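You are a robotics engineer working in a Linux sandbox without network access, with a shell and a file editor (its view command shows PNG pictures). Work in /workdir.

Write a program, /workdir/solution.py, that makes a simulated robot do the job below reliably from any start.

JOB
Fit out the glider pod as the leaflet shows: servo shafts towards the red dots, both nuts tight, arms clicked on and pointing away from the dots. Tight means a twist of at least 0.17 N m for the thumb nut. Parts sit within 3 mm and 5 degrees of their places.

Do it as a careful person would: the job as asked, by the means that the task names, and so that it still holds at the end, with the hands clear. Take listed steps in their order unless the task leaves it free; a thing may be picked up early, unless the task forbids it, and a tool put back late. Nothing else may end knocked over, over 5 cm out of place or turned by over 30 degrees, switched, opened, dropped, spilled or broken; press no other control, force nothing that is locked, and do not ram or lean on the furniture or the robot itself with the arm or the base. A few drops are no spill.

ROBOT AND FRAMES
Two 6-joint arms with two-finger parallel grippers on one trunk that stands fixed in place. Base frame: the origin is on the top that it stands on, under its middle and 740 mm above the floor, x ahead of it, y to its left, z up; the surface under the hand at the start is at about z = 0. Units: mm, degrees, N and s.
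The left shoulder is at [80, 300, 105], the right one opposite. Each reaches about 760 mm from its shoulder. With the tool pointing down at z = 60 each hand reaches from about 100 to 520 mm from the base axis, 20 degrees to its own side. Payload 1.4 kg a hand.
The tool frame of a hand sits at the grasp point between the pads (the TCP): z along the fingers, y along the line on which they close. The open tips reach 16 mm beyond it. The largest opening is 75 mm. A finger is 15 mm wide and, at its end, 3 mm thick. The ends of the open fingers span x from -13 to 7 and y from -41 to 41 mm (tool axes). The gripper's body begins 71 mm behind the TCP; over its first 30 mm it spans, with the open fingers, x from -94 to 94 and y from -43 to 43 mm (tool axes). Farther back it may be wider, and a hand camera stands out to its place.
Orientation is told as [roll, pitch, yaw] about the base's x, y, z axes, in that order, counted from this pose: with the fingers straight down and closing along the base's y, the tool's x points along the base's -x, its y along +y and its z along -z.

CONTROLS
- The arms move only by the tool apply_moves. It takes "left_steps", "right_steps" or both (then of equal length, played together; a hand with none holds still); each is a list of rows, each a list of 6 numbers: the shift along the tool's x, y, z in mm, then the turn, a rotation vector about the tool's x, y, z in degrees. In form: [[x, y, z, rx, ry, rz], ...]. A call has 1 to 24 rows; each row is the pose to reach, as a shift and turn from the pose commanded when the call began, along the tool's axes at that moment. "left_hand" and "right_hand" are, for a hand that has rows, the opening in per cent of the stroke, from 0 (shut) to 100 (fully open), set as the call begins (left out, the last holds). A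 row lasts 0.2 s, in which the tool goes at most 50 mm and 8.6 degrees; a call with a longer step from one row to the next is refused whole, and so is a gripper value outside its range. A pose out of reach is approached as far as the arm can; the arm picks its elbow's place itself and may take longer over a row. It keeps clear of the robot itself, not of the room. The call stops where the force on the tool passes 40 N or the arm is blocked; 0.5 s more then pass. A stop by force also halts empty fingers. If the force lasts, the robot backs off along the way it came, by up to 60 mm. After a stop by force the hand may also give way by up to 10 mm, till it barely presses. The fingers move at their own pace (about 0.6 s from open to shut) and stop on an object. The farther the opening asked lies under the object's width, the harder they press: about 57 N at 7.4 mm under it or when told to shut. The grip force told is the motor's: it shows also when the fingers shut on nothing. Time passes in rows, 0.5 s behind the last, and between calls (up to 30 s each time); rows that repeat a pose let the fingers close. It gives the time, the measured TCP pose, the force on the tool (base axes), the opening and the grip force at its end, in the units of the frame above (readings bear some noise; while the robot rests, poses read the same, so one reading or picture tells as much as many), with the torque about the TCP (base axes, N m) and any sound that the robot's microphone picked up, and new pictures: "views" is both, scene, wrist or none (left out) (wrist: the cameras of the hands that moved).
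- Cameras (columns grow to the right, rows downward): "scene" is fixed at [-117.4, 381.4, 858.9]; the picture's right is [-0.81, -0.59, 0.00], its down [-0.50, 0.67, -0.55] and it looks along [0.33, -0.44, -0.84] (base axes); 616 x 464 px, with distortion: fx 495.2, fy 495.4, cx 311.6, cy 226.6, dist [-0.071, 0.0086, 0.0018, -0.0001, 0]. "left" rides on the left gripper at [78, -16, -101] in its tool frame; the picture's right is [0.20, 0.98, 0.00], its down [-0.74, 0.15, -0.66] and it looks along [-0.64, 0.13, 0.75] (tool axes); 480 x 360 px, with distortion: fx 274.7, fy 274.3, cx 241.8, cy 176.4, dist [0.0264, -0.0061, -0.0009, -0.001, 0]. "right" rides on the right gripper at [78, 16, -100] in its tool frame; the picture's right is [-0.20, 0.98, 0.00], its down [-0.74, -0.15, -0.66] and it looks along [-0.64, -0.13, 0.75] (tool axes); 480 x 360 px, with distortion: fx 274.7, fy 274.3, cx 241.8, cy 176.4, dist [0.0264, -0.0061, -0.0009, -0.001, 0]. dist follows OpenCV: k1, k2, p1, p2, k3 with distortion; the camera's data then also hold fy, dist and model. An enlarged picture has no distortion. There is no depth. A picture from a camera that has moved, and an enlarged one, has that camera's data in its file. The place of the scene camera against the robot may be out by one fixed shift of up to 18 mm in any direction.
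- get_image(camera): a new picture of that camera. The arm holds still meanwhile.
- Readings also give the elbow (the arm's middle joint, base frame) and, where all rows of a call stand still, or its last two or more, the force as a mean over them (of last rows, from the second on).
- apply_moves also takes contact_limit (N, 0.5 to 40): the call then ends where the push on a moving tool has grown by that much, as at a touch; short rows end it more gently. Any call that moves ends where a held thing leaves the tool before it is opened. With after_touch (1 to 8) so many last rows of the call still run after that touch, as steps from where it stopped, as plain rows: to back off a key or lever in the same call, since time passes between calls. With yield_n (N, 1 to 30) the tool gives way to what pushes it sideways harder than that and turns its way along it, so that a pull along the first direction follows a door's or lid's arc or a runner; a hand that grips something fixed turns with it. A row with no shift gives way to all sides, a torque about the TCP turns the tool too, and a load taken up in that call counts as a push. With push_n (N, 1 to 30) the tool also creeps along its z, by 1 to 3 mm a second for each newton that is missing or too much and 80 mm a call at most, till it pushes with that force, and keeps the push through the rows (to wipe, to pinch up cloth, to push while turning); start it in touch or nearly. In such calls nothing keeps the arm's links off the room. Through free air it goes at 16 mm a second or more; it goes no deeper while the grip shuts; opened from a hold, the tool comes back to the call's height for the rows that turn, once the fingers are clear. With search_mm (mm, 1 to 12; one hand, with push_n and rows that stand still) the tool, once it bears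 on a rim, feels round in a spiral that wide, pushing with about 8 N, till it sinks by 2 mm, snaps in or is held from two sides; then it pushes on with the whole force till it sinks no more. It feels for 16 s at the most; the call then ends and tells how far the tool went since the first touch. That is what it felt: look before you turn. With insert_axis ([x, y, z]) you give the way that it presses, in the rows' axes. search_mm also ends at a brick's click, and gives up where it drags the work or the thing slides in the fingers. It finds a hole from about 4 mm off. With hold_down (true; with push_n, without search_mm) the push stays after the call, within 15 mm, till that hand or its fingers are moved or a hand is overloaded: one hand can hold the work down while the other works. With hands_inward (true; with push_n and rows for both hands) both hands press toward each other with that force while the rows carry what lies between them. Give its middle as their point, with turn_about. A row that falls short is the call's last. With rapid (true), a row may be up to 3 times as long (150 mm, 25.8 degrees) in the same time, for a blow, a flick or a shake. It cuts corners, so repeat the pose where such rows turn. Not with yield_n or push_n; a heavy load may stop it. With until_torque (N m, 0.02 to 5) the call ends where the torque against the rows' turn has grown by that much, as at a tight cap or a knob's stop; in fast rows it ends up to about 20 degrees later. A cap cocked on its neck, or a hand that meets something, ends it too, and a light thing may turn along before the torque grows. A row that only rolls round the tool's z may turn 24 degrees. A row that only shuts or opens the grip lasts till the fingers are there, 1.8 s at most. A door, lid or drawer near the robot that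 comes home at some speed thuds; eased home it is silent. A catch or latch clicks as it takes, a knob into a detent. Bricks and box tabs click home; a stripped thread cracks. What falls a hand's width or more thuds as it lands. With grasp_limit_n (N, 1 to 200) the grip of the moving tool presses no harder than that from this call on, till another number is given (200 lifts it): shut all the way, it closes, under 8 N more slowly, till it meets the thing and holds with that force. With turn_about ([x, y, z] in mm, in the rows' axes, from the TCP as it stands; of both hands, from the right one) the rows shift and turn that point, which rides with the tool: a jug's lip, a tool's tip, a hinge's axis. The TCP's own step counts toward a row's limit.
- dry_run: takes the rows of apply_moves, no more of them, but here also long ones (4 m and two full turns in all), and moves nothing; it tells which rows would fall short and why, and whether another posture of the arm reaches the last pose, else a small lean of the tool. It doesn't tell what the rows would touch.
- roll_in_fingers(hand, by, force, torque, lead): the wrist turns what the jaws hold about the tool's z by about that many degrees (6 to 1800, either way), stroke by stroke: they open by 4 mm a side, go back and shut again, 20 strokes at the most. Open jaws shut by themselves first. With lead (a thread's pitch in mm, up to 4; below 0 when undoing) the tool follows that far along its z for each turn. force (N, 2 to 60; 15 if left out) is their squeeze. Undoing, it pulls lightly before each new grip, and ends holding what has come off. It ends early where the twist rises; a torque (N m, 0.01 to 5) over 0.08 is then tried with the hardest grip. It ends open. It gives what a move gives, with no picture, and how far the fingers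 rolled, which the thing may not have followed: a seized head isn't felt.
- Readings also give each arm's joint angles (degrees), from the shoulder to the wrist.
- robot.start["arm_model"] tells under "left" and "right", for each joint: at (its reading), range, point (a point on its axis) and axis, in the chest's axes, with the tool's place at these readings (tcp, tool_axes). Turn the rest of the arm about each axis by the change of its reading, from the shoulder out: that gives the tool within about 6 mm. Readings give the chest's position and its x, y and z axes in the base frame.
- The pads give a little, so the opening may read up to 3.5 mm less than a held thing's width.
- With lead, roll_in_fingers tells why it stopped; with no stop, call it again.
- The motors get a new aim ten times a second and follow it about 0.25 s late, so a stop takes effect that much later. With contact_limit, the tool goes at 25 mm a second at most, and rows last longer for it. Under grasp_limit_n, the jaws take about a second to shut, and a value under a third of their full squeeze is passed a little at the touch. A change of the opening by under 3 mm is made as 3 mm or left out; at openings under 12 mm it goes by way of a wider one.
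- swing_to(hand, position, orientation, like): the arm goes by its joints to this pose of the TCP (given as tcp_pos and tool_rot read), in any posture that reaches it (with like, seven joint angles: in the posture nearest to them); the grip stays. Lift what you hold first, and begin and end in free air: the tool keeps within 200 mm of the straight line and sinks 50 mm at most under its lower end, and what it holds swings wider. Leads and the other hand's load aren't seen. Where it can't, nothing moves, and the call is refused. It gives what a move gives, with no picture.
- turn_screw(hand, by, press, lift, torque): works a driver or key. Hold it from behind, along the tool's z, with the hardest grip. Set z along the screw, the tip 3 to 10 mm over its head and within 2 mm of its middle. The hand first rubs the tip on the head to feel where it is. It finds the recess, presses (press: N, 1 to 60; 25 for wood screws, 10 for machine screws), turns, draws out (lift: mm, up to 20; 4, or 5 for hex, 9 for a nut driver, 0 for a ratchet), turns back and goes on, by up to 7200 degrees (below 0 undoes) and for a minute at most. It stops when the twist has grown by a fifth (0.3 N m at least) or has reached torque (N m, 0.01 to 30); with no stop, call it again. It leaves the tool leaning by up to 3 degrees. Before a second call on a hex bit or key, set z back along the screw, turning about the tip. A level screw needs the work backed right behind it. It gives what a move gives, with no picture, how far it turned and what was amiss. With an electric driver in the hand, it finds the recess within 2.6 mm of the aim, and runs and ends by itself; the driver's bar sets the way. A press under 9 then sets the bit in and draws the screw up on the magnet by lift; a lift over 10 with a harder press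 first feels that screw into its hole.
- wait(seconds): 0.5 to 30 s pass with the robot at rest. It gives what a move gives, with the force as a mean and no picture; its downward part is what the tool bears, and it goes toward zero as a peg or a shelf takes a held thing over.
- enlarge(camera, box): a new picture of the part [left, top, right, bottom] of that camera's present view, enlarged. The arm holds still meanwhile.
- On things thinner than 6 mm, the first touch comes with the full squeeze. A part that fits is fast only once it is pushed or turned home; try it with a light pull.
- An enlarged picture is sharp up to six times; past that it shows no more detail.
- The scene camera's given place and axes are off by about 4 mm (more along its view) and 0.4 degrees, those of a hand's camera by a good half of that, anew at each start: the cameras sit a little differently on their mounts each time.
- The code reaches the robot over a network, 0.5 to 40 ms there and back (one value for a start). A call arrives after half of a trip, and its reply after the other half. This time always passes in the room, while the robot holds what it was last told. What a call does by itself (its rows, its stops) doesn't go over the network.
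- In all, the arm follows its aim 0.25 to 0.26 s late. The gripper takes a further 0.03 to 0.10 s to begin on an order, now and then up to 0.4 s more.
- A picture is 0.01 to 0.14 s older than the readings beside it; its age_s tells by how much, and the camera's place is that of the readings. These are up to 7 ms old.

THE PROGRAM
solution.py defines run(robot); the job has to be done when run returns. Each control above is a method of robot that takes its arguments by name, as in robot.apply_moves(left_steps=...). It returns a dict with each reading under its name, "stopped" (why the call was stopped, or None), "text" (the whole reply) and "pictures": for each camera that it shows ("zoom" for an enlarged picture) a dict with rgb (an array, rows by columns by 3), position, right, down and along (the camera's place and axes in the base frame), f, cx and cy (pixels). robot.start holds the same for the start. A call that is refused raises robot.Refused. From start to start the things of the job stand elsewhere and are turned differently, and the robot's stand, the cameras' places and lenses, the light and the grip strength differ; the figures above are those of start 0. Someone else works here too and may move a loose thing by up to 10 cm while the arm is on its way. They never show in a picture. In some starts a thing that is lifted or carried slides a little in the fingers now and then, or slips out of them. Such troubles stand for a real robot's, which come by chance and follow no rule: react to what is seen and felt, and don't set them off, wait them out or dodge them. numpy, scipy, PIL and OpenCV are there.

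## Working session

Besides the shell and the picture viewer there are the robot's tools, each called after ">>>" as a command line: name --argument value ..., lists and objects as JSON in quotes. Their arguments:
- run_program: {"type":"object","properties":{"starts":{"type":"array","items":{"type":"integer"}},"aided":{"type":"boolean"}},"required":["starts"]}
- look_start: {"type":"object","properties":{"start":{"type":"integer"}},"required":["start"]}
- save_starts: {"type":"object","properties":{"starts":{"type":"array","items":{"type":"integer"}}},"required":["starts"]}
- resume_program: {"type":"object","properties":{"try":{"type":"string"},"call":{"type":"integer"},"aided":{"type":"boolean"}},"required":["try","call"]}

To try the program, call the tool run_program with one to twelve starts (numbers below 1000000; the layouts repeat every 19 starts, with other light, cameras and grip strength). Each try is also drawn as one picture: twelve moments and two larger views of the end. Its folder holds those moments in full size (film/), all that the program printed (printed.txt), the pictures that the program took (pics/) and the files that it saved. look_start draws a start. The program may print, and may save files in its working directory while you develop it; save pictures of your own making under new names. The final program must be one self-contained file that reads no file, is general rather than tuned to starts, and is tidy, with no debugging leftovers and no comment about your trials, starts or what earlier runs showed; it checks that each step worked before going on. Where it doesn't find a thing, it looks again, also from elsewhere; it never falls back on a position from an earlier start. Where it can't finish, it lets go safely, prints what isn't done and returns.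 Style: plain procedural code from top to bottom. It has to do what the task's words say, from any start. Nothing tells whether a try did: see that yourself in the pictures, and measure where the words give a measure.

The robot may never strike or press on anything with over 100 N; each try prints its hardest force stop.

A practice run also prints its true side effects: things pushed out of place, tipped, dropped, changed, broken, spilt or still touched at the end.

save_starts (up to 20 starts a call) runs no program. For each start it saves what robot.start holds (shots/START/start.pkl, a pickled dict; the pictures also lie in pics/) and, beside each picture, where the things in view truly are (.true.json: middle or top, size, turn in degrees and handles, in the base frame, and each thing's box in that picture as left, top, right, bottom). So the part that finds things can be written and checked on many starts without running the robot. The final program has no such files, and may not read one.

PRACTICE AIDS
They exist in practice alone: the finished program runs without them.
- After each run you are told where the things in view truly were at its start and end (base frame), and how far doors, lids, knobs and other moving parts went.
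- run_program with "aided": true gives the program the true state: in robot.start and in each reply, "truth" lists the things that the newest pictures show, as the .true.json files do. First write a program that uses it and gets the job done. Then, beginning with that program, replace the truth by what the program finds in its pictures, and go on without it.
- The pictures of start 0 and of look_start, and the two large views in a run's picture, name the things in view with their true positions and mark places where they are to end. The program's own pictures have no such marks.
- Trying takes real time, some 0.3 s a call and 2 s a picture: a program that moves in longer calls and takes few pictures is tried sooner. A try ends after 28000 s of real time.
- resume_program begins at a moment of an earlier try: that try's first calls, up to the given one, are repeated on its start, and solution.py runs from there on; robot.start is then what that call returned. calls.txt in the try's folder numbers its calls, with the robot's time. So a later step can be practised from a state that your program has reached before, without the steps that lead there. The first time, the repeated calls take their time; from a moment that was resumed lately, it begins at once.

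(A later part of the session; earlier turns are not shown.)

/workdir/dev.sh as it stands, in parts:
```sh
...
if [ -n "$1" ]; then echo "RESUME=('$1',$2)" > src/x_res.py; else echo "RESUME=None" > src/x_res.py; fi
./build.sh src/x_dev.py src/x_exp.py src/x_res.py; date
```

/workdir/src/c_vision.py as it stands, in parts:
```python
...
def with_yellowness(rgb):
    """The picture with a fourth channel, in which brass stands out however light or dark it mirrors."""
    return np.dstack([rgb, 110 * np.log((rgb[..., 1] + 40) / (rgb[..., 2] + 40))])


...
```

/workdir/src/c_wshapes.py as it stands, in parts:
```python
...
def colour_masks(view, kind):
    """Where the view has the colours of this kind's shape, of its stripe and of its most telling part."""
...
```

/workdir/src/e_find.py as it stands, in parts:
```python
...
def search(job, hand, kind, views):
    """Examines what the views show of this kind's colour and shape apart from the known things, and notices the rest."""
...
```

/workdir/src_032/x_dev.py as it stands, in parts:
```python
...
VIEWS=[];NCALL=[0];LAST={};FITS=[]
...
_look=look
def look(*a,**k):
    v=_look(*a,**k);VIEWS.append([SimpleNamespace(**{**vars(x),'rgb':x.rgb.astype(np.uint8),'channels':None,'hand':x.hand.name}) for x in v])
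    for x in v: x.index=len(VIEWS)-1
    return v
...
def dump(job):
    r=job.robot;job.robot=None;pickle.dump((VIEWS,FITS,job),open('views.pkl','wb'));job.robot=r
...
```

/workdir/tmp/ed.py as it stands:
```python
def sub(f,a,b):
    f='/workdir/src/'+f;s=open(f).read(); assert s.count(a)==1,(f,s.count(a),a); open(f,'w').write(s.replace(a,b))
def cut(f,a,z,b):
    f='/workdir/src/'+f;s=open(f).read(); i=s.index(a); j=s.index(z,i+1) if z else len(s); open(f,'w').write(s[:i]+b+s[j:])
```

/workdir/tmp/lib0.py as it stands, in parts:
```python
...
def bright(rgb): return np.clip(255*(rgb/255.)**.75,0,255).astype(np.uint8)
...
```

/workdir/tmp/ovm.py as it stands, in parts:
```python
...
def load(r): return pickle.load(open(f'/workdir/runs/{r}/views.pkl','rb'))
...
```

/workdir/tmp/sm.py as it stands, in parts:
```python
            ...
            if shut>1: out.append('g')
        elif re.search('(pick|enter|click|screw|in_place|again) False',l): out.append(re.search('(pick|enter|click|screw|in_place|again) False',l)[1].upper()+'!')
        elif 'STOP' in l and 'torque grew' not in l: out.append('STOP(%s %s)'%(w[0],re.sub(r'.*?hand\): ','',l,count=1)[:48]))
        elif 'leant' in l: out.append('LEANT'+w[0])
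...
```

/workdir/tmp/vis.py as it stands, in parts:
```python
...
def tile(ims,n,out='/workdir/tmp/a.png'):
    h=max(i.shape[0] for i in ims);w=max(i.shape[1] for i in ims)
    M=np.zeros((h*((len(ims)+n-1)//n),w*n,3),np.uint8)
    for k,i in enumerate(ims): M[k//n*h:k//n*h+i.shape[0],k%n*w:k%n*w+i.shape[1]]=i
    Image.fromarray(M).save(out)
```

```bash
cd /workdir; free -g | head -2; ls runs | tail -7; du -sh runs/034*; tail -n 3 runs/034_start140/log.txt | cut -c1-200; cat > tmp/sd.py <<'E'
# sd.py RUN_START : compact story of a drop experiment
import re,sys
out=[]
for l in open(f'/workdir/runs/{sys.argv[1].replace("_","_start")}/log.txt'):
    w=l.split()
    if l.startswith('WAY'): out.append('|%s%s%s/%s/%s%s'%(w[2][0],w[1],w[3][0].upper(),w[4][:2],w[5],' '+w[-1][0] if w[-1] in('TURN','MOVE') else '' if w[6]=='True' else ' r'))
    elif l.startswith('DROP'): out.append('\nDROP')
    elif l.startswith('FAILED'): out.append('FAILED(%s)'%l[7:40].strip())
    elif 'EXAM' in l:
        m=re.search(r'(v\d+) \w+ \[.*?\] (up|\(.*?\)) sh (\S+) at \[(.*?)\] true (.*)',l)
        if m: out.append('X[%s %s %s t%s]'%(m[1],m[2].replace(' ','').replace('(','').replace(',0)',''),m[3][2:],m[5].split(',')[-1].strip(' )') ))
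    elif 'tumbled' in l and 'False' in l: out.append('TUMB!'+w[1])
    elif ' lined False' in l: out.append('LINE!')
    elif re.search('(pick|enter|click|screw|in_place|again) False',l): out.append(re.search('(pick|enter|click|screw|in_place|again) False',l)[1].upper()+'!')
    elif ' put False' in l: out.append('p')
    elif 'STOP' in l and 'torque grew' not in l: out.append('STOP(%s %s)'%(w[0],re.sub(r'.*?hand\): ','',l,count=1)[4:18]))
    elif 'leant' in l: out.append('LEANT'+w[0])
    elif l.startswith('  survey') and out and out[-1][0]!='S': out.append('Survey')
    elif 'in_place True' in l: out.append('OK')
print(' '.join(out))
E
for s in 117 141; do echo == $s; python tmp/sd.py 034_$s | cut -c1-420; done
```

```text
               total        used        free      shared  buff/cache   available
Mem:               3           0           2           0           1           3
033_start146
034_start114
034_start117
034_start140
034_start141
034_start144
034_start146
307M	runs/034_start114
1.2G	runs/034_start117
322M	runs/034_start140
1.2G	runs/034_start141
1.5G	runs/034_start144
992M	runs/034_start146
    tumbled v455 False [2.49 1.86 7.64]
  #2817 pick False  F [ 1.2 -1.4  2.8] M [ 0.01 -0.02  0.02] w 29.90 0.00 t 3470.50
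    lie search 3 arm (0, -180, 0) sh 0.86 at [ 253. -335.   10.]
== 117
|s#136R/20/12 
DROP |s#186R/20/0 OK |s#233L/20/12 
DROP X[v57 90,0 78 t90] X[v60 0,-76 69 t74] |s#292R/54/15 M p X[v67 90,0 77 t90] |s#337R/54/-25 T p X[v74 up 67 t0] |s#387L/20/0 OK |s#432L/20/0 M p X[v88 0,-76 79 t74] |s#476L/20/34 T p X[v95 up 64 t0] |s#518L/20/0 
DROP X[v104 90,0 82 t90] |s#566L/54/-15 M p X[v111 90,0 77 t90] |s#608L/54/-25 T p X[v118 up 65 t0] |s#650L/20/0 OK |f#701R/56/0 OK |n#799R/24/0 
DROP |n#869R/24/0 OK |n#1008R/24/0 
DROP X[v161 0,180 61 t0] STOP(#1060 force on the t) X[v163 0,90 16 t0] |n#1069R/24/0 M p X[v170 up 73 t0] X[v173 0,90 .00 t0] |n#1125R/24/0 OK |a#1273R/11/0 
DROP X[v189 90,0 78 t90] STOP(#1322 force on the t) X[v191 up 60 t90] X[v194 up 58 t0] |a#1353R/11/12 OK |a#1412R/11/-24 
DROP X[v213 up 00 t90] X[v216 0,-16 99 t90] |a#1477L/11/15 T PICK! X[v225 up 00 t90] STOP(#1527 force on the t) X[v227 0,-180 73 t90] STOP(#1535 arm was blocke) X[v229 up .00 t90] STOP(#1545 force on the t) X[v231 -90,0 88 t90] X[v234 up 00 t90] |a#1569L/11/12 PICK! X[v241 up 99 t90] |a#1600L/11/24 PICK! X[v248 up 00 t90] STOP(#1636 force on the t) X[v250 up 00 t90] STOP(#1644 force on the t) X[v252 90,0 28 t90] STOP
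DROP X[v538 180,0 57 t90] |b#3175L/52/0 M TUMB!v539 PICK! X[v545 180,0 57 t90] |b#3207L/52/0 M p X[v552 90,0 55 t90] X[v555 90,0 54 t90] Survey X[v566 90,0 53 t90] X[v569 90,0 55 t90] Survey |b#3339R/52/42 T p X[v585 up 74 t0] |b#3385L/29/0 OK
== 141
|s#120L/20/-12 
DROP X[v44 up 54 t164] |s#167R/20/0 OK |s#221L/20/12 PICK! X[v62 -90,0 80 t90] |s#251L/54/0 M p X[v69 -90,0 84 t164] X[v72 -90,0 85 t164] |s#305L/54/-25 T p X[v79 up 73 t0] X[v82 up 47 t164] |s#367L/54/0 M TUMB!v83 PICK! |s#386L/54/0 r |s#416R/20/0 
DROP X[v100 -90,0 82 t90] X[v103 up 49 t164] |s#483L/54/34 T p X[v111 up 77 t0] X[v114 up 48 t164] |s#545R/20/12 OK Survey X[v135 up 48 t164] Survey X[v154 up 48 t164] Survey X[v173 up 48 t164] Survey FAILED(servo no servo is to be found wit) |f#794R/56/0 OK |n#1047R/24/0 PICK! |n#1214R/24/0 
DROP |n#1318R/24/0 OK |n#1527L/24/0 
DROP X[v227 0,180 75 t180] |n#1610L/24/0 M p X[v234 0,180 64 t180] |n#1673L/24/0 M p X[v241 0,180 64 t180] |n#1738L/24/0 M p X[v248 0,180 65 t180] |n#1806L/24/0 M p X[v256 0,180 65 t180] |n#1878L/24/0 M p X[v263 0,180 65 t180] |n#1941L/24/0 M p X[v270 0,180 66 t180] |n#2013L/24/0 M p X[v277 0,180 66 t180] |n#2078L/24/0 M p X[v284 0,180 64 t180] |n#2146L/24/0 M p X[v291 0,180 64 t180] |n#2209L/24/0 M p X[v298 0,180 64
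DROP X[v329 up 00 t0] X[v332 0,-16 96 t0] |a#2533R/11/12 OK |a#2597R/11/0 
DROP X[v350 up 88 t0] X[v353 0,-16 60 t0] X[v356 90,0 85 t0] X[v359 0,-16 00 t0] |a#2691R/11/15 T TUMB!v360 PICK! X[v366 0,-16 56 t0] |a#2728R/11/15 T TUMB!v368 PICK! X[v374 0,-16 51 t0] |a#2768L/10/42 M p X[v381 up .00 t0] X[v384 90,0 78 t0] X[v387 up 17 t0] X[v387 90,0 00 t0] |a#2853R/11/-15 M p X[v395 0,-16 96 t0] |a#2911R/33/42 T PICK! X[v403 90,0 63 t0] X[v406 90,0 88 t0] STOP(#2986 force on the t) X[v408 -90,0 
DROP X[v586 up 82 t0] |b#4066R/29/0 LINE! ENTER! X[v601 up 80 t0] |b#4139R/29/12 OK
```

```bash
cd /workdir && df -h . | tail -1; rm -rf runs/033_* ; grep -n "STOP" runs/034_start117/log.txt | grep -v "torque grew" | cut -c1-230 | head -3; grep -n -B7 -A3 "#1060 " runs/034_start117/log.txt | cut -c1-200; grep -n -B6 -A2 "#1322 " runs/034_start117/log.txt | cut -c1-200; grep -E "^(1059|1060|1322)\b" runs/034_start117/calls.txt | cut -c1-200; grep -h "lie search" runs/034_start117/log.txt | grep " arm " | head -24 | cut -c1-90
```

```text
/dev/vda        252G   19G   63G  23% /
435:  #1060 apply_moves STOP stopped in row 8 (right hand): the force on the tool passed its limit at 40 N (the readings are from after the stop); the commanded pose is now the measured one stopped in row 8 (right hand): the force
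542:  #1322 apply_moves STOP stopped in row 3 (right hand): the force on the tool passed its limit at 46 N (the readings are from after the stop); the commanded pose is now the measured one stopped in row 3 (right hand): the force
643:  #1527 apply_moves STOP stopped in row 6 (left hand): the force on the tool passed its limit at 40 N (the readings are from after the stop); the commanded pose is now the measured one stopped in row 6 (left hand): the force o
428-  low 17 14 17 14 26
429-DROP #1031 nut [ 360. -360.    0.]
430-    lie search 2 nut (0, 90, 0) sh -0.10 at [ 507. -339.   12.]
431-    lie search 3 nut up sh 0.95 at [ 333. -283.    0.]
432-    lie examine 3 nut (0, 180, 0) sh 0.61 at [ 334. -281.   13.]
433-  EXAM #1058 v161 nut [ 332.76 -282.62    9.  ] (0, 180, 0) sh 0.61 at [ 334. -281.   13.] true ([343.0, -281.0, 7.0], -132.0, 0)
434-    lie search 1 nut up sh 0.57 at [ 552. -289.    0.]
435:  #1060 apply_moves STOP stopped in row 8 (right hand): the force on the tool passed its limit at 40 N (the readings are from after the stop); the commanded pose is now the measured one stopped in
436-    lie examine 2 nut (0, 90, 0) sh 0.16 at [ 540. -299.   12.]
437-  EXAM #1069 v163 nut [ 552.48 -288.6     9.  ] (0, 90, 0) sh 0.16 at [ 540. -299.   12.] true ([343.0, -281.0, 7.0], -132.0, 0)
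438-  around [('battery', 296, -34, 1), ('arm', 282, -342, 17), ('arm', 231, -339, 18), ('arm', 178, -335, 17), ('nut?', 551, -252, 2), ('nut~', 334, -281, 13)]
536-  low 52 51 44 44 35 27 28 41 40 27
537-DROP #1294 arm [ 390. -390.    0.]
538-    lie search 3 arm (90, 0, 0) sh 0.89 at [ 390. -391.    6.]
539-    lie examine 3 arm (90, 0, 0) sh 0.78 at [ 390. -391.    6.]
540-  EXAM #1320 v189 arm [ 379.27 -393.19    5.69] (90, 0, 0) sh 0.78 at [ 390. -391.    6.] true ([397.0, -384.0, 5.0], -27.0, 90)
541-    lie search 1 arm (90, 0, 0) sh 1.00 at [ 590. -270.    6.]
542:  #1322 apply_moves STOP stopped in row 3 (right hand): the force on the tool passed its limit at 46 N (the readings are from after the stop); the commanded pose is now the measured one stopped in
543-    lie examine 2 arm up sh 0.60 at [ 637. -262.   16.]
544-  EXAM #1331 v191 arm [ 582.87 -262.41    5.69] up sh 0.60 at [ 637. -262.   16.] true ([397.0, -384.0, 5.0], -27.0, 90)
1059 1446.1 s apply_moves
1060 1448.3 s apply_moves
1322 1884.1 s apply_moves
    lie search 3 arm (90, 0, 0) sh 0.89 at [ 390. -391.    6.]
    lie search 1 arm (90, 0, 0) sh 1.00 at [ 590. -270.    6.]
    lie search 1 arm (90, 0, 0) sh 0.77 at [ 316. -236.    6.]
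    lie search 3 arm up sh 0.94 at [460.  32.  16.]
    lie search 3 arm up sh 0.97 at [464. 119.  16.]
    lie search 2 arm (0, -16, 0) sh 0.91 at [486. 193.   2.]
    lie search 2 arm (-90, 0, 0) sh 1.00 at [664. 190.   6.]
    lie search 2 arm (0, -16, 0) sh 1.00 at [625. 154.   2.]
    lie search 3 arm up sh 0.67 at [412. 195.   0.]
    lie search 3 arm up sh 0.96 at [560.  81.   0.]
    lie search 2 arm up sh 1.00 at [491. 276.  16.]
    lie search 2 arm up sh 0.97 at [484. 184.   8.]
    lie search 2 arm up sh 1.00 at [653. 272.   0.]
    lie search 2 arm up sh -0.49 at [366. 247.  16.]
    lie search 2 arm up sh 1.00 at [567. 253.  16.]
    lie search 2 arm up sh 1.00 at [563. 234.   8.]
    lie search 1 arm (90, 0, 0) sh 1.00 at [569. 124.   6.]
    lie search 1 arm (0, -16, 0) sh 0.67 at [454. 515.   2.]
    lie search 1 arm (0, -180, 0) sh 0.46 at [515. 104.  10.]
    lie search 2 arm (-90, 0, 0) sh 0.73 at [409. 211.   6.]
    lie search 3 arm up sh 1.00 at [549. 102.  16.]
    lie search 2 arm up sh 1.00 at [528.  62.  16.]
    lie search 3 arm up sh 0.94 at [602.  52.   0.]
    lie search 2 arm up sh 0.63 at [407. 218.   0.]
```

```bash
cd /workdir && ls runs/034_start117/pics | sed -n '1,6p;400,403p'; ls -la runs/034_start1{17,41,44,46}/views.pkl; du -sh runs/034_start117/pics runs/034_start117/ck_1069.pkl; for s in 144 146 140; do echo == $s; python tmp/sd.py 034_$s | cut -c1-330; done
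```

```text
000_left.json
000_left.png
000_right.json
000_right.png
000_scene.json
000_scene.png
1612_left.png
1613_zoom.json
1613_zoom.png
1618_left.json
-rw-r--r-- 1 agent agent  804183518 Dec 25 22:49 runs/034_start117/views.pkl
-rw-r--r-- 1 agent agent  802717020 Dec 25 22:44 runs/034_start141/views.pkl
-rw-r--r-- 1 agent agent 1071232211 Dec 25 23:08 runs/034_start144/views.pkl
-rw-r--r-- 1 agent agent  625902202 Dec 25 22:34 runs/034_start146/views.pkl
272M	runs/034_start117/pics
2.7M	runs/034_start117/ck_1069.pkl
== 144
|s#119L/20/0 
DROP X[v44 up 63 t0] |s#207L/20/12 OK |s#281L/20/0 
DROP X[v60 90,0 83 t90] |s#365L/20/12 OK |s#415L/54/0 M p X[v77 90,0 82 t90] |s#458L/54/34 T p X[v84 up 75 t0] |s#500L/20/0 PICK! X[v91 up 75 t0] |s#529L/20/12 PICK! X[v98 up 75 t0] |s#558L/20/0 PICK! X[v105 up 76 t0] |s#587L/20/24 PICK! X[v112 up 75 t0] |s#616L/20/12 PICK! X[v119 up 74 t0] |s#645L/20/0 PICK! X[v126 up 74 t0] |s
DROP |n#934R/24/0 OK Survey X[v210 0,180 90 t180] |n#1175R/24/0 M PICK! X[v218 up 91 t180] |n#1223R/24/0 r PICK! X[v225 up 90 t180] |n#1256R/24/0 r PICK! Survey X[v248 up 91 t180] X[v251 0,180 90 t180] |n#1414R/24/0 r PICK! X[v258 0,180 90 t180] X[v261 0,180 90 t180] |n#1523R/24/-15 M PICK! X[v270 up 74 t180] |n#1688R/24/0 r PIC
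DROP X[v379 0,-180 94 t179] X[v382 up .09 t0] |a#2766L/11/24 OK |a#2817L/11/24 PICK! X[v396 0,-16 00 t0] X[v399 up 44 t0] X[v402 up 32 t0] X[v405 up 00 t0] |a#2909R/11/24 
DROP X[v414 0,-180 96 t179] X[v417 0,-180 93 t179] X[v420 up 00 t179] |a#3010R/33/0 M p X[v427 0,-180 90 t179] X[v430 0,-180 93 t179] |a#3123R/33/0 M TUMB!v431 PICK! X[v437 0,-180 83 t179] X[v440 up .09 t0] |a#3203R/33/0 M p X[v447 0,-180 84 t179] X[v450 0,-180 91 t179] X[v453 up 35 t0] |a#3304R/33/0 M TUMB!v454 PICK! X[v460 0,-
DROP X[v810 up 81 t0] |b#5499L/29/12 OK
== 146
|s#124L/20/0 
DROP X[v44 -90,0 76 t90] |s#185L/20/24 OK |s#238L/54/15 M p X[v60 -90,0 75 t90] |s#295L/54/34 T p X[v67 up 70 t0] |s#345L/20/0 
DROP X[v76 90,0 68 t90] |s#437L/54/25 M p X[v83 90,0 79 t90] |s#490R/54/34 T p X[v90 up 74 t0] |s#571R/20/0 OK |s#616L/54/0 r |s#663L/20/0 
DROP X[v112 90,0 79 t90] |s#768R/54/0 M p X[v119 90,0 84 t90] |s#818L/54/-25 T p X[v126 up 64 t0] |s#899R/20/12 STOP(#916 held thing lef) X[v135 90,0 86 t90] |s#971L/39/-15 M PICK! X[v142 90,0 78 t90] |s#1047R/54/0 M TUMB!v143 PICK! X[v149 90,0 79 t90] |s#1082R/54/42 T p X[v156 up 80 t0] |s#1142R/20/24 PICK! X[v164 up 80 t0] |s#
DROP X[v198 up 98 t0] |n#1482R/24/0 OK |n#1631R/24/0 r |n#1744L/24/0 
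DROP X[v222 0,180 60 t0] |n#1816L/24/0 M p X[v229 0,180 61 t0] |n#1863L/24/50 T p X[v236 0,90 91 t90] |n#1936L/24/0 M p X[v243 0,90 90 t90] |n#1982R/24/50 T p X[v250 up 98 t0] |n#2108L/24/0 OK |a#2256R/11/0 
DROP X[v269 up 00 t90] X[v272 up 77 t0] |a#2319R/11/12 OK |a#2376R/11/12 PICK! X[v288 up 09 t0] X[v291 -90,0 .22 t0] X[v294 up 00 t90] |a#2433R/11/0 
DROP X[v303 -90,0 84 t90] |a#2487L/33/42 T PICK! X[v310 -90,0 84 t90] |a#2558L/33/15 M p X[v318 -90,0 85 t90] |a#2614R/33/-34 T PICK! X[v325 -90,0 84 t90] X[v328 up 24 t90] |a#2677R/33/-34 T PICK! X[v335 -90,0 86 t90] X[v338 up 15 t90] |a#2740R/33/-34 T PICK! X[v345 -90,0 87 t90] X[v348 up 25 t90] |a#2800R/33/-34 T PICK! X[v355 
DROP X[v540 up 79 t0] |b#4012L/29/0 OK
== 140
|s#127L/20/12 
DROP X[v44 0,76 78 t74] |s#180L/20/24 OK |s#237L/20/24 
DROP X[v63 90,0 86 t90] |s#284L/20/15 M p X[v70 0,76 67 t74] |s#325L/20/-15 T p Survey X[v85 up 57 t0] Survey |s#418L/20/0 OK Survey FAILED(servo no servo is to be found wit) |f#609R/56/0 OK |n#656R/24/0 
DROP X[v166 up 97 t0] |n#761R/24/0 OK |n#896R/24/0 r |n#925L/24/0 
DROP X[v187 0,180 79 t180] |n#999L/24/50 M p X[v194 0,180 72 t180] |n#1040L/24/-34 T TUMB!v195 PICK! X[v201 0,180 73 t180] |n#1072L/24/15 M p X[v208 0,180 77 t179] |n#1115L/24/15 M p X[v215 0,180 74 t180] |n#1158L/24/15 M PICK! X[v222 0,180 76 t180] |n#1205L/24/15 M PICK! X[v229 0,180 74 t180] |n#1249L/24/0 M PICK! X[v236 0,180 
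DROP X[v280 0,-180 96 t179] X[v283 up 73 t0] |a#1568R/11/12 OK |a#1630R/11/0 
DROP X[v302 0,-16 98 t16] X[v305 0,-180 99 t179] |a#1691R/33/0 M p X[v312 0,-180 99 t179] |a#1740R/33/0 M TUMB!v313 PICK! X[v319 0,-180 90 t179] |a#1772R/11/15 T PICK! X[v326 0,-16 99 t16] |a#1813R/11/25 T p X[v333 0,-16 96 t16] |a#1854R/33/-15 M p X[v340 0,-180 98 t179] |a#1898R/33/-15 M TUMB!v341 PICK! X[v347 0,-180 91 t179] |
```

```bash
cd /workdir && python - <<'E'
import sys;sys.path.insert(0,'tmp')
from ed import *
cut('x_dev.py','    v=_look(*a,**k);VIEWS','    for x in v: x.index','''    v=_look(*a,**k);VIEWS.append([SimpleNamespace(**{**vars(x),'rgb':None,'channels':None,'hand':x.hand.name,'hidden':cv2.imencode('.png',x.hidden.astype(np.uint8))[1]}) for x in v])
''')
E
cat >> tmp/lib0.py <<'E'
import functools,os,glob
@functools.lru_cache(4)
def load_run(r):
    d='/workdir/runs/'+r.replace('_','_start');V,F,job=pickle.load(open(d+'/views.pkl','rb'))
    files=sorted((f for f in glob.glob(d+'/pics/*.png') if not os.path.basename(f).startswith('000_')),key=lambda f:int(os.path.basename(f).split('_')[0]))
    flat=[x for vs in V for x in vs]
    for x,f in zip(flat,files[-len(flat):] if len(files)>=len(flat) else files): x.file=f
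    return V,F,job
def get_view(r,i,j=-1):
    v=load_run(r)[0][i][j];rgb=(np.array(Image.open(v.file).convert('RGB')) if v.rgb is None else v.rgb).astype(np.float32)
    return SimpleNamespace(**{**vars(v),'rgb':rgb,'channels':with_yellowness(rgb),'hidden':v.hidden if v.hidden.dtype==bool else cv2.imdecode(v.hidden,0)>0})
E
cd tmp; cat > conv.py <<'E'
from lib0 import *
import sys
r=sys.argv[1];V,F,job=load_run(r);bad=0
for k,vs in enumerate(V):
    for x in vs:
        if k%50==0: bad+=abs(np.array(Image.open(x.file).convert('RGB')).astype(int)-x.rgb).max()>0
        x.rgb=None;x.hidden=cv2.imencode('.png',x.hidden.astype(np.uint8))[1]
print(r,'mismatch',bad)
if not bad: pickle.dump((V,F,job),open('/workdir/runs/'+r.replace('_','_start')+'/views.pkl','wb'))
E
for s in 117 141 144 146; do python conv.py 034_$s 2>&1 | tail -1; done; ls -la ../runs/034_start1{17,41,44,46}/views.pkl
cat > vv.py <<'E'
# vv.py ncols scale RUN_START:view[:0|1][:kind] ... shows views, with the colour masks beside if a kind is given
from lib0 import *
import sys
ims=[]
for a in sys.argv[3:]:
    r,i,*m=a.split(':');v=get_view(r,int(i),int(m[0]) if m else -1);s=float(sys.argv[2])
    L=[bright(v.rgb)]+([(np.dstack(colour_masks(v,m[1]))*255*(1-.6*v.hidden[...,None])).astype(np.uint8)] if len(m)>1 else [])
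    for im in L:
        im=cv2.resize(im,None,fx=s,fy=s,interpolation=cv2.INTER_AREA);cv2.putText(im,a[4:],(3,12),0,0.4,(255,0,255),1);ims.append(im)
tile(ims,int(sys.argv[1]))
E
python vv.py 6 0.5 034_117:159:1:nut 034_117:160:1:nut 034_117:161:1:nut 034_146:220:1:nut 034_146:221:1:nut 034_146:222:1:nut 034_144:216:1:nut 034_144:217:1:nut 034_144:218:1:nut 034_141:83:1:servo 034_146:143:1:servo 034_144:431:1:arm
```

```text
034_117 mismatch 0
034_141 mismatch 0
034_144 mismatch 0
EOFError: Ran out of input
-rw-r--r-- 1 agent agent  10658390 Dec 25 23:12 ../runs/034_start117/views.pkl
-rw-r--r-- 1 agent agent  10492953 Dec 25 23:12 ../runs/034_start141/views.pkl
-rw-r--r-- 1 agent agent   9412277 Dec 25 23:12 ../runs/034_start144/views.pkl
-rw-r--r-- 1 agent agent 625902202 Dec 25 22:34 ../runs/034_start146/views.pklTraceback (most recent call last):
  File "/workdir/tmp/vv.py", line 6, in <module>
    r,i,*m=a.split(':');v=get_view(r,int(i),int(m[0]) if m else -1);s=float(sys.argv[2])
                          ~~~~~~~~^^^^^^^^^^^^^^^^^^^^^^^^^^^^^^^^^
  File "/workdir/tmp/lib0.py", line 21, in get_view
    v=load_run(r)[0][i][j];rgb=(np.array(Image.open(v.file).convert('RGB')) if v.rgb is None else v.rgb).astype(np.float32)
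      ~~~~~~~~^^^
  File "/workdir/tmp/lib0.py", line 15, in load_run
    d='/workdir/runs/'+r.replace('_','_start');V,F,job=pickle.load(open(d+'/views.pkl','rb'))
                                                       ~~~~~~~~~~~^^^^^^^^^^^^^^^^^^^^^^^^^^^
EOFError: Ran out of input
```

View /workdir/tmp/a.png

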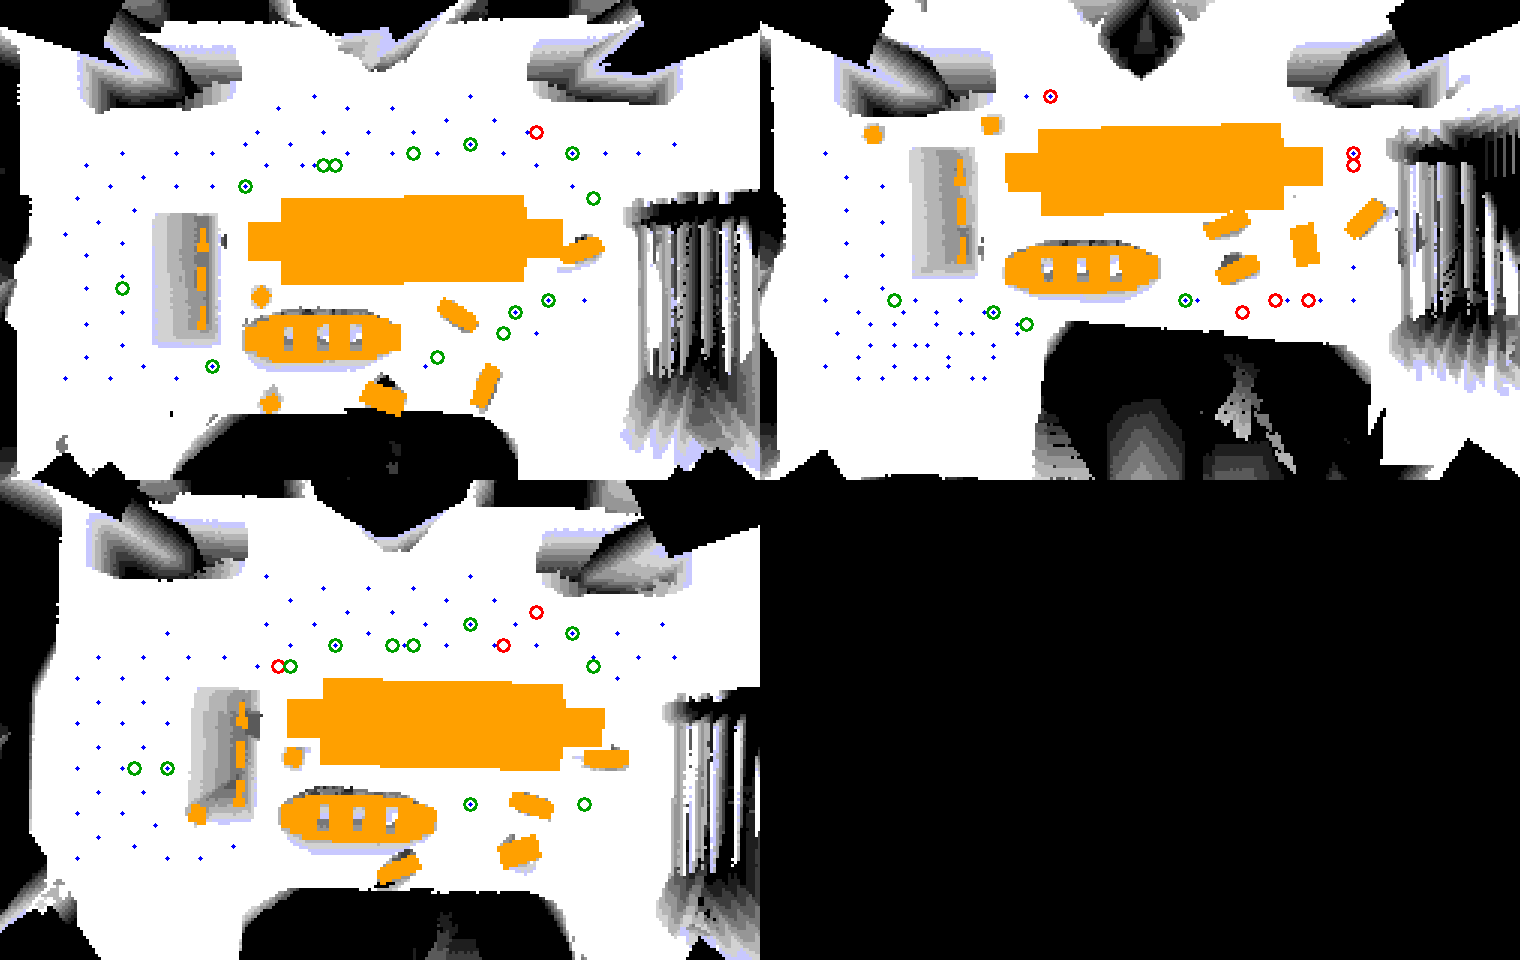

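```bash
cd /workdir/tmp; rm ../runs/034_start146/views.pkl; python vv.py 6 0.42 034_117:159:1:nut 034_117:160:1:nut 034_117:161:1:nut 034_141:232:1:nut 034_141:233:1:nut 034_141:234:1:nut 034_144:216:1:nut 034_144:217:1:nut 034_144:218:1:nut 034_141:83:1:servo 034_141:360:1:arm 034_144:431:1:arm && grep -A8 "WAY #500" ../runs/034_start144/log.txt | cut -c1-170;  grep -A7 "WAY #1175" ../runs/034_start144/log.txt | cut -c1-170; grep -A9 "WAY #2487\|WAY #2677" ../runs/034_start146/log.txt | cut -c1-170
```

```text
WAY #500 servo left 20 0 True [421.16 373.57   0.  ] 8.00 
    v85 find_again sh 0.42 59 [-0.88  0.36  1.24 -0.    0.   -0.83]
    v85 find_again sh 0.43 60 [-0.88  0.36  1.26 -0.    0.   -0.84]
  #504 pick False  F [ 1.4 -0.7  0.7] M [ 0.02 -0.01  0.01] w 39.60 0.10 t 571.00
    lie search 3 servo up sh 0.64 at [422. 374.   0.]
    lie examine 3 servo up sh 0.75 at [421. 374.   0.]
  EXAM #529 v91 servo [421.72 373.58  16.  ] up sh 0.75 at [421. 374.   0.] true ([427.0, 360.0, 23.0], 95.0, 0)
  around [('battery', 391, 197, 0), ('frame', 419, 29, 17), ('nut', 354, -174, -2), ('arm', 406, -128, 16), ('arm', 353, -130, 17), ('arm', 303, -134, 15), ('nut', 360, 2
CK 529
--
WAY #5008 arm left 11.60 34 True [ 472.18 -119.79   -1.97] -20.64 
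    v722 find_again sh 0.00 0 [ 0. -0.  0.  0.  0. -0.]
    v722 find_again sh 0.00 0 [ 0. -0.  0.  0.  0. -0.]
  #5013 pick False  F [-1.8  1.8 -1.3] M [ 0.    0.01 -0.05] w 31.40 0.00 t 6335.50
    lie search 2 arm (0, -180, 0) sh 0.90 at [ 369. -245.   10.]
    lie examine 3 arm (0, -180, 0) sh 0.89 at [ 368. -245.   10.]
  EXAM #5040 v728 arm [ 373.71 -238.81    3.  ] (0, -180, 0) sh 0.89 at [ 368. -245.   10.] true ([363.0, -249.0, 5.0], -36.0, 179)
    lie search 3 arm up sh 0.95 at [ 469. -120.    0.]
    lie examine 3 arm up sh 0.94 at [ 469. -120.    0.]
WAY #1175 nut right 24 0 False [ 265.46 -437.01   13.  ] 180.00 MOVE
  #1178 near True [-45.2   2.8 122.1  55.9  89.2  46.5] [-2.35  1.48 -1.96 -0.3  -0.35  0.15] F [0.  0.1 1.6] M [ 0.02  0.02 -0.02] w 41.60 0.00 t 1640.60
    tumbled v211 True [ 3.71  7.57 -7.34]
  #1182 near True [-43.2   3.2 124.4  53.8  89.2  48.3] [ 0.92 -0.08  1.64  0.16  0.01 -0.07] F [ 1.8 -3.8  0.4] M [0.07 0.02 0.05] w 41.60 0.10 t 1642.40
    tumbled v212 True [ 0.56  0.26 -0.33]
    shut dz 0.07 [-0.4   1.3   0.64] 0.00
  #1190 pick False  F [ 0.5 -1.9 -0.5] M [-0.02  0.01  0.08] w 42.20 0.10 t 1648.90
    lie search 2 nut up sh 0.89 at [ 278. -427.    8.]
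WAY #2487 arm left 33 42 False [ 166.71 -186.79    5.69] 51.00 TURN
  #2490 near True [ 84.8  34.8  84.2  30.4 120.   38.2] [-2.67 -2.57 -1.6   0.24 -0.1  -0.47] F [1.  0.2 0.6] M [ 0.11  0.   -0.01] w 50.80 0.10 t 2773.40
    tumbled v304 True [-0.52 -0.52 -1.4 ]
  #2495   off [ 84.9  35.5  87.4  25.7 120.5  37.5] [-5.98 -1.1  -3.79  0.42 -0.9  -0.18] F [0.5 5.  2.7] M [-0.19  0.29 -0.13] w 50.50 0.00 t 2776.80
  #2496 pick False  F [ 1.   0.1 -3.6] M [-0.08 -0.08  0.01] w 50.80 0.10 t 2778.30
    lie search 3 arm (-90, 0, 0) sh 0.95 at [ 166. -186.    6.]
    lie examine 3 arm (-90, 0, 0) sh 0.84 at [ 165. -186.    6.]
  EXAM #2523 v310 arm [ 155.2  -187.22    5.69] (-90, 0, 0) sh 0.84 at [ 165. -186.    6.] true ([165.0, -202.0, 5.0], -126.0, 90)
  around [('battery', 455, 184, 4), ('arm?', 464, 168, 18), ('arm?', 412, -185, 1), ('arm', 363, -238, 8), ('arm', 363, -225, 16), ('battery?', 303, 111, 1), ('arm~', 165
CK 2523
--
WAY #2677 arm right 33 -34 False [ 176.36 -188.53    5.69] 14.00 TURN
  #2680 near True [ 73.1  13.  126.6  67.9 107.6 -31.8] [ 1.95 -1.82  0.84  0.34  0.07 -0.04] F [-1.7 -2.1  1.2] M [-0.02 -0.09  0.03] w 51.20 0.20 t 3002.00
    tumbled v329 True [ 0.1  -0.98 -0.14]
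  #2685   off [ 73.4  15.6 127.8  64.8 107.  -31.5] [ 2.7   0.18 -3.11 -0.22  0.31 -0.2 ] F [-1.   3.   0.9] M [ 0.07 -0.13  0.  ] w 50.80 0.10 t 3005.00
    shut dz 4.09 [ 2.7  -0.43 -2.61] 31.70
  #2688   off [ 73.6  15.8 127.9  64.9 106.9 -31. ] [ 2.79  1.99 -2.72 -0.36  0.61  0.07] F [-2.5  1.3  5. ] M [ 0.02 -0.05  0.02] w 50.50 0.00 t 3008.30
    shut dz 3.81 [ 2.74  0.22 -2.82] 31.70
  #2691   off [ 73.5  15.8 127.7  64.1 108.6 -31.8] [ 2.16 -4.78 -2.88  1.51  0.71 -0.52] F [1.3 1.6 4.9] M [-0.01  0.1  -0.05] w 50.50 0.10 t 3011.50
  #2692 pick False  F [0.6 1.9 0. ] M [-0.03 -0.04  0.04] w 50.80 0.00 t 3013.00
    lie search 3 arm (-90, 0, 0) sh 0.87 at [ 177. -188.    6.]
```

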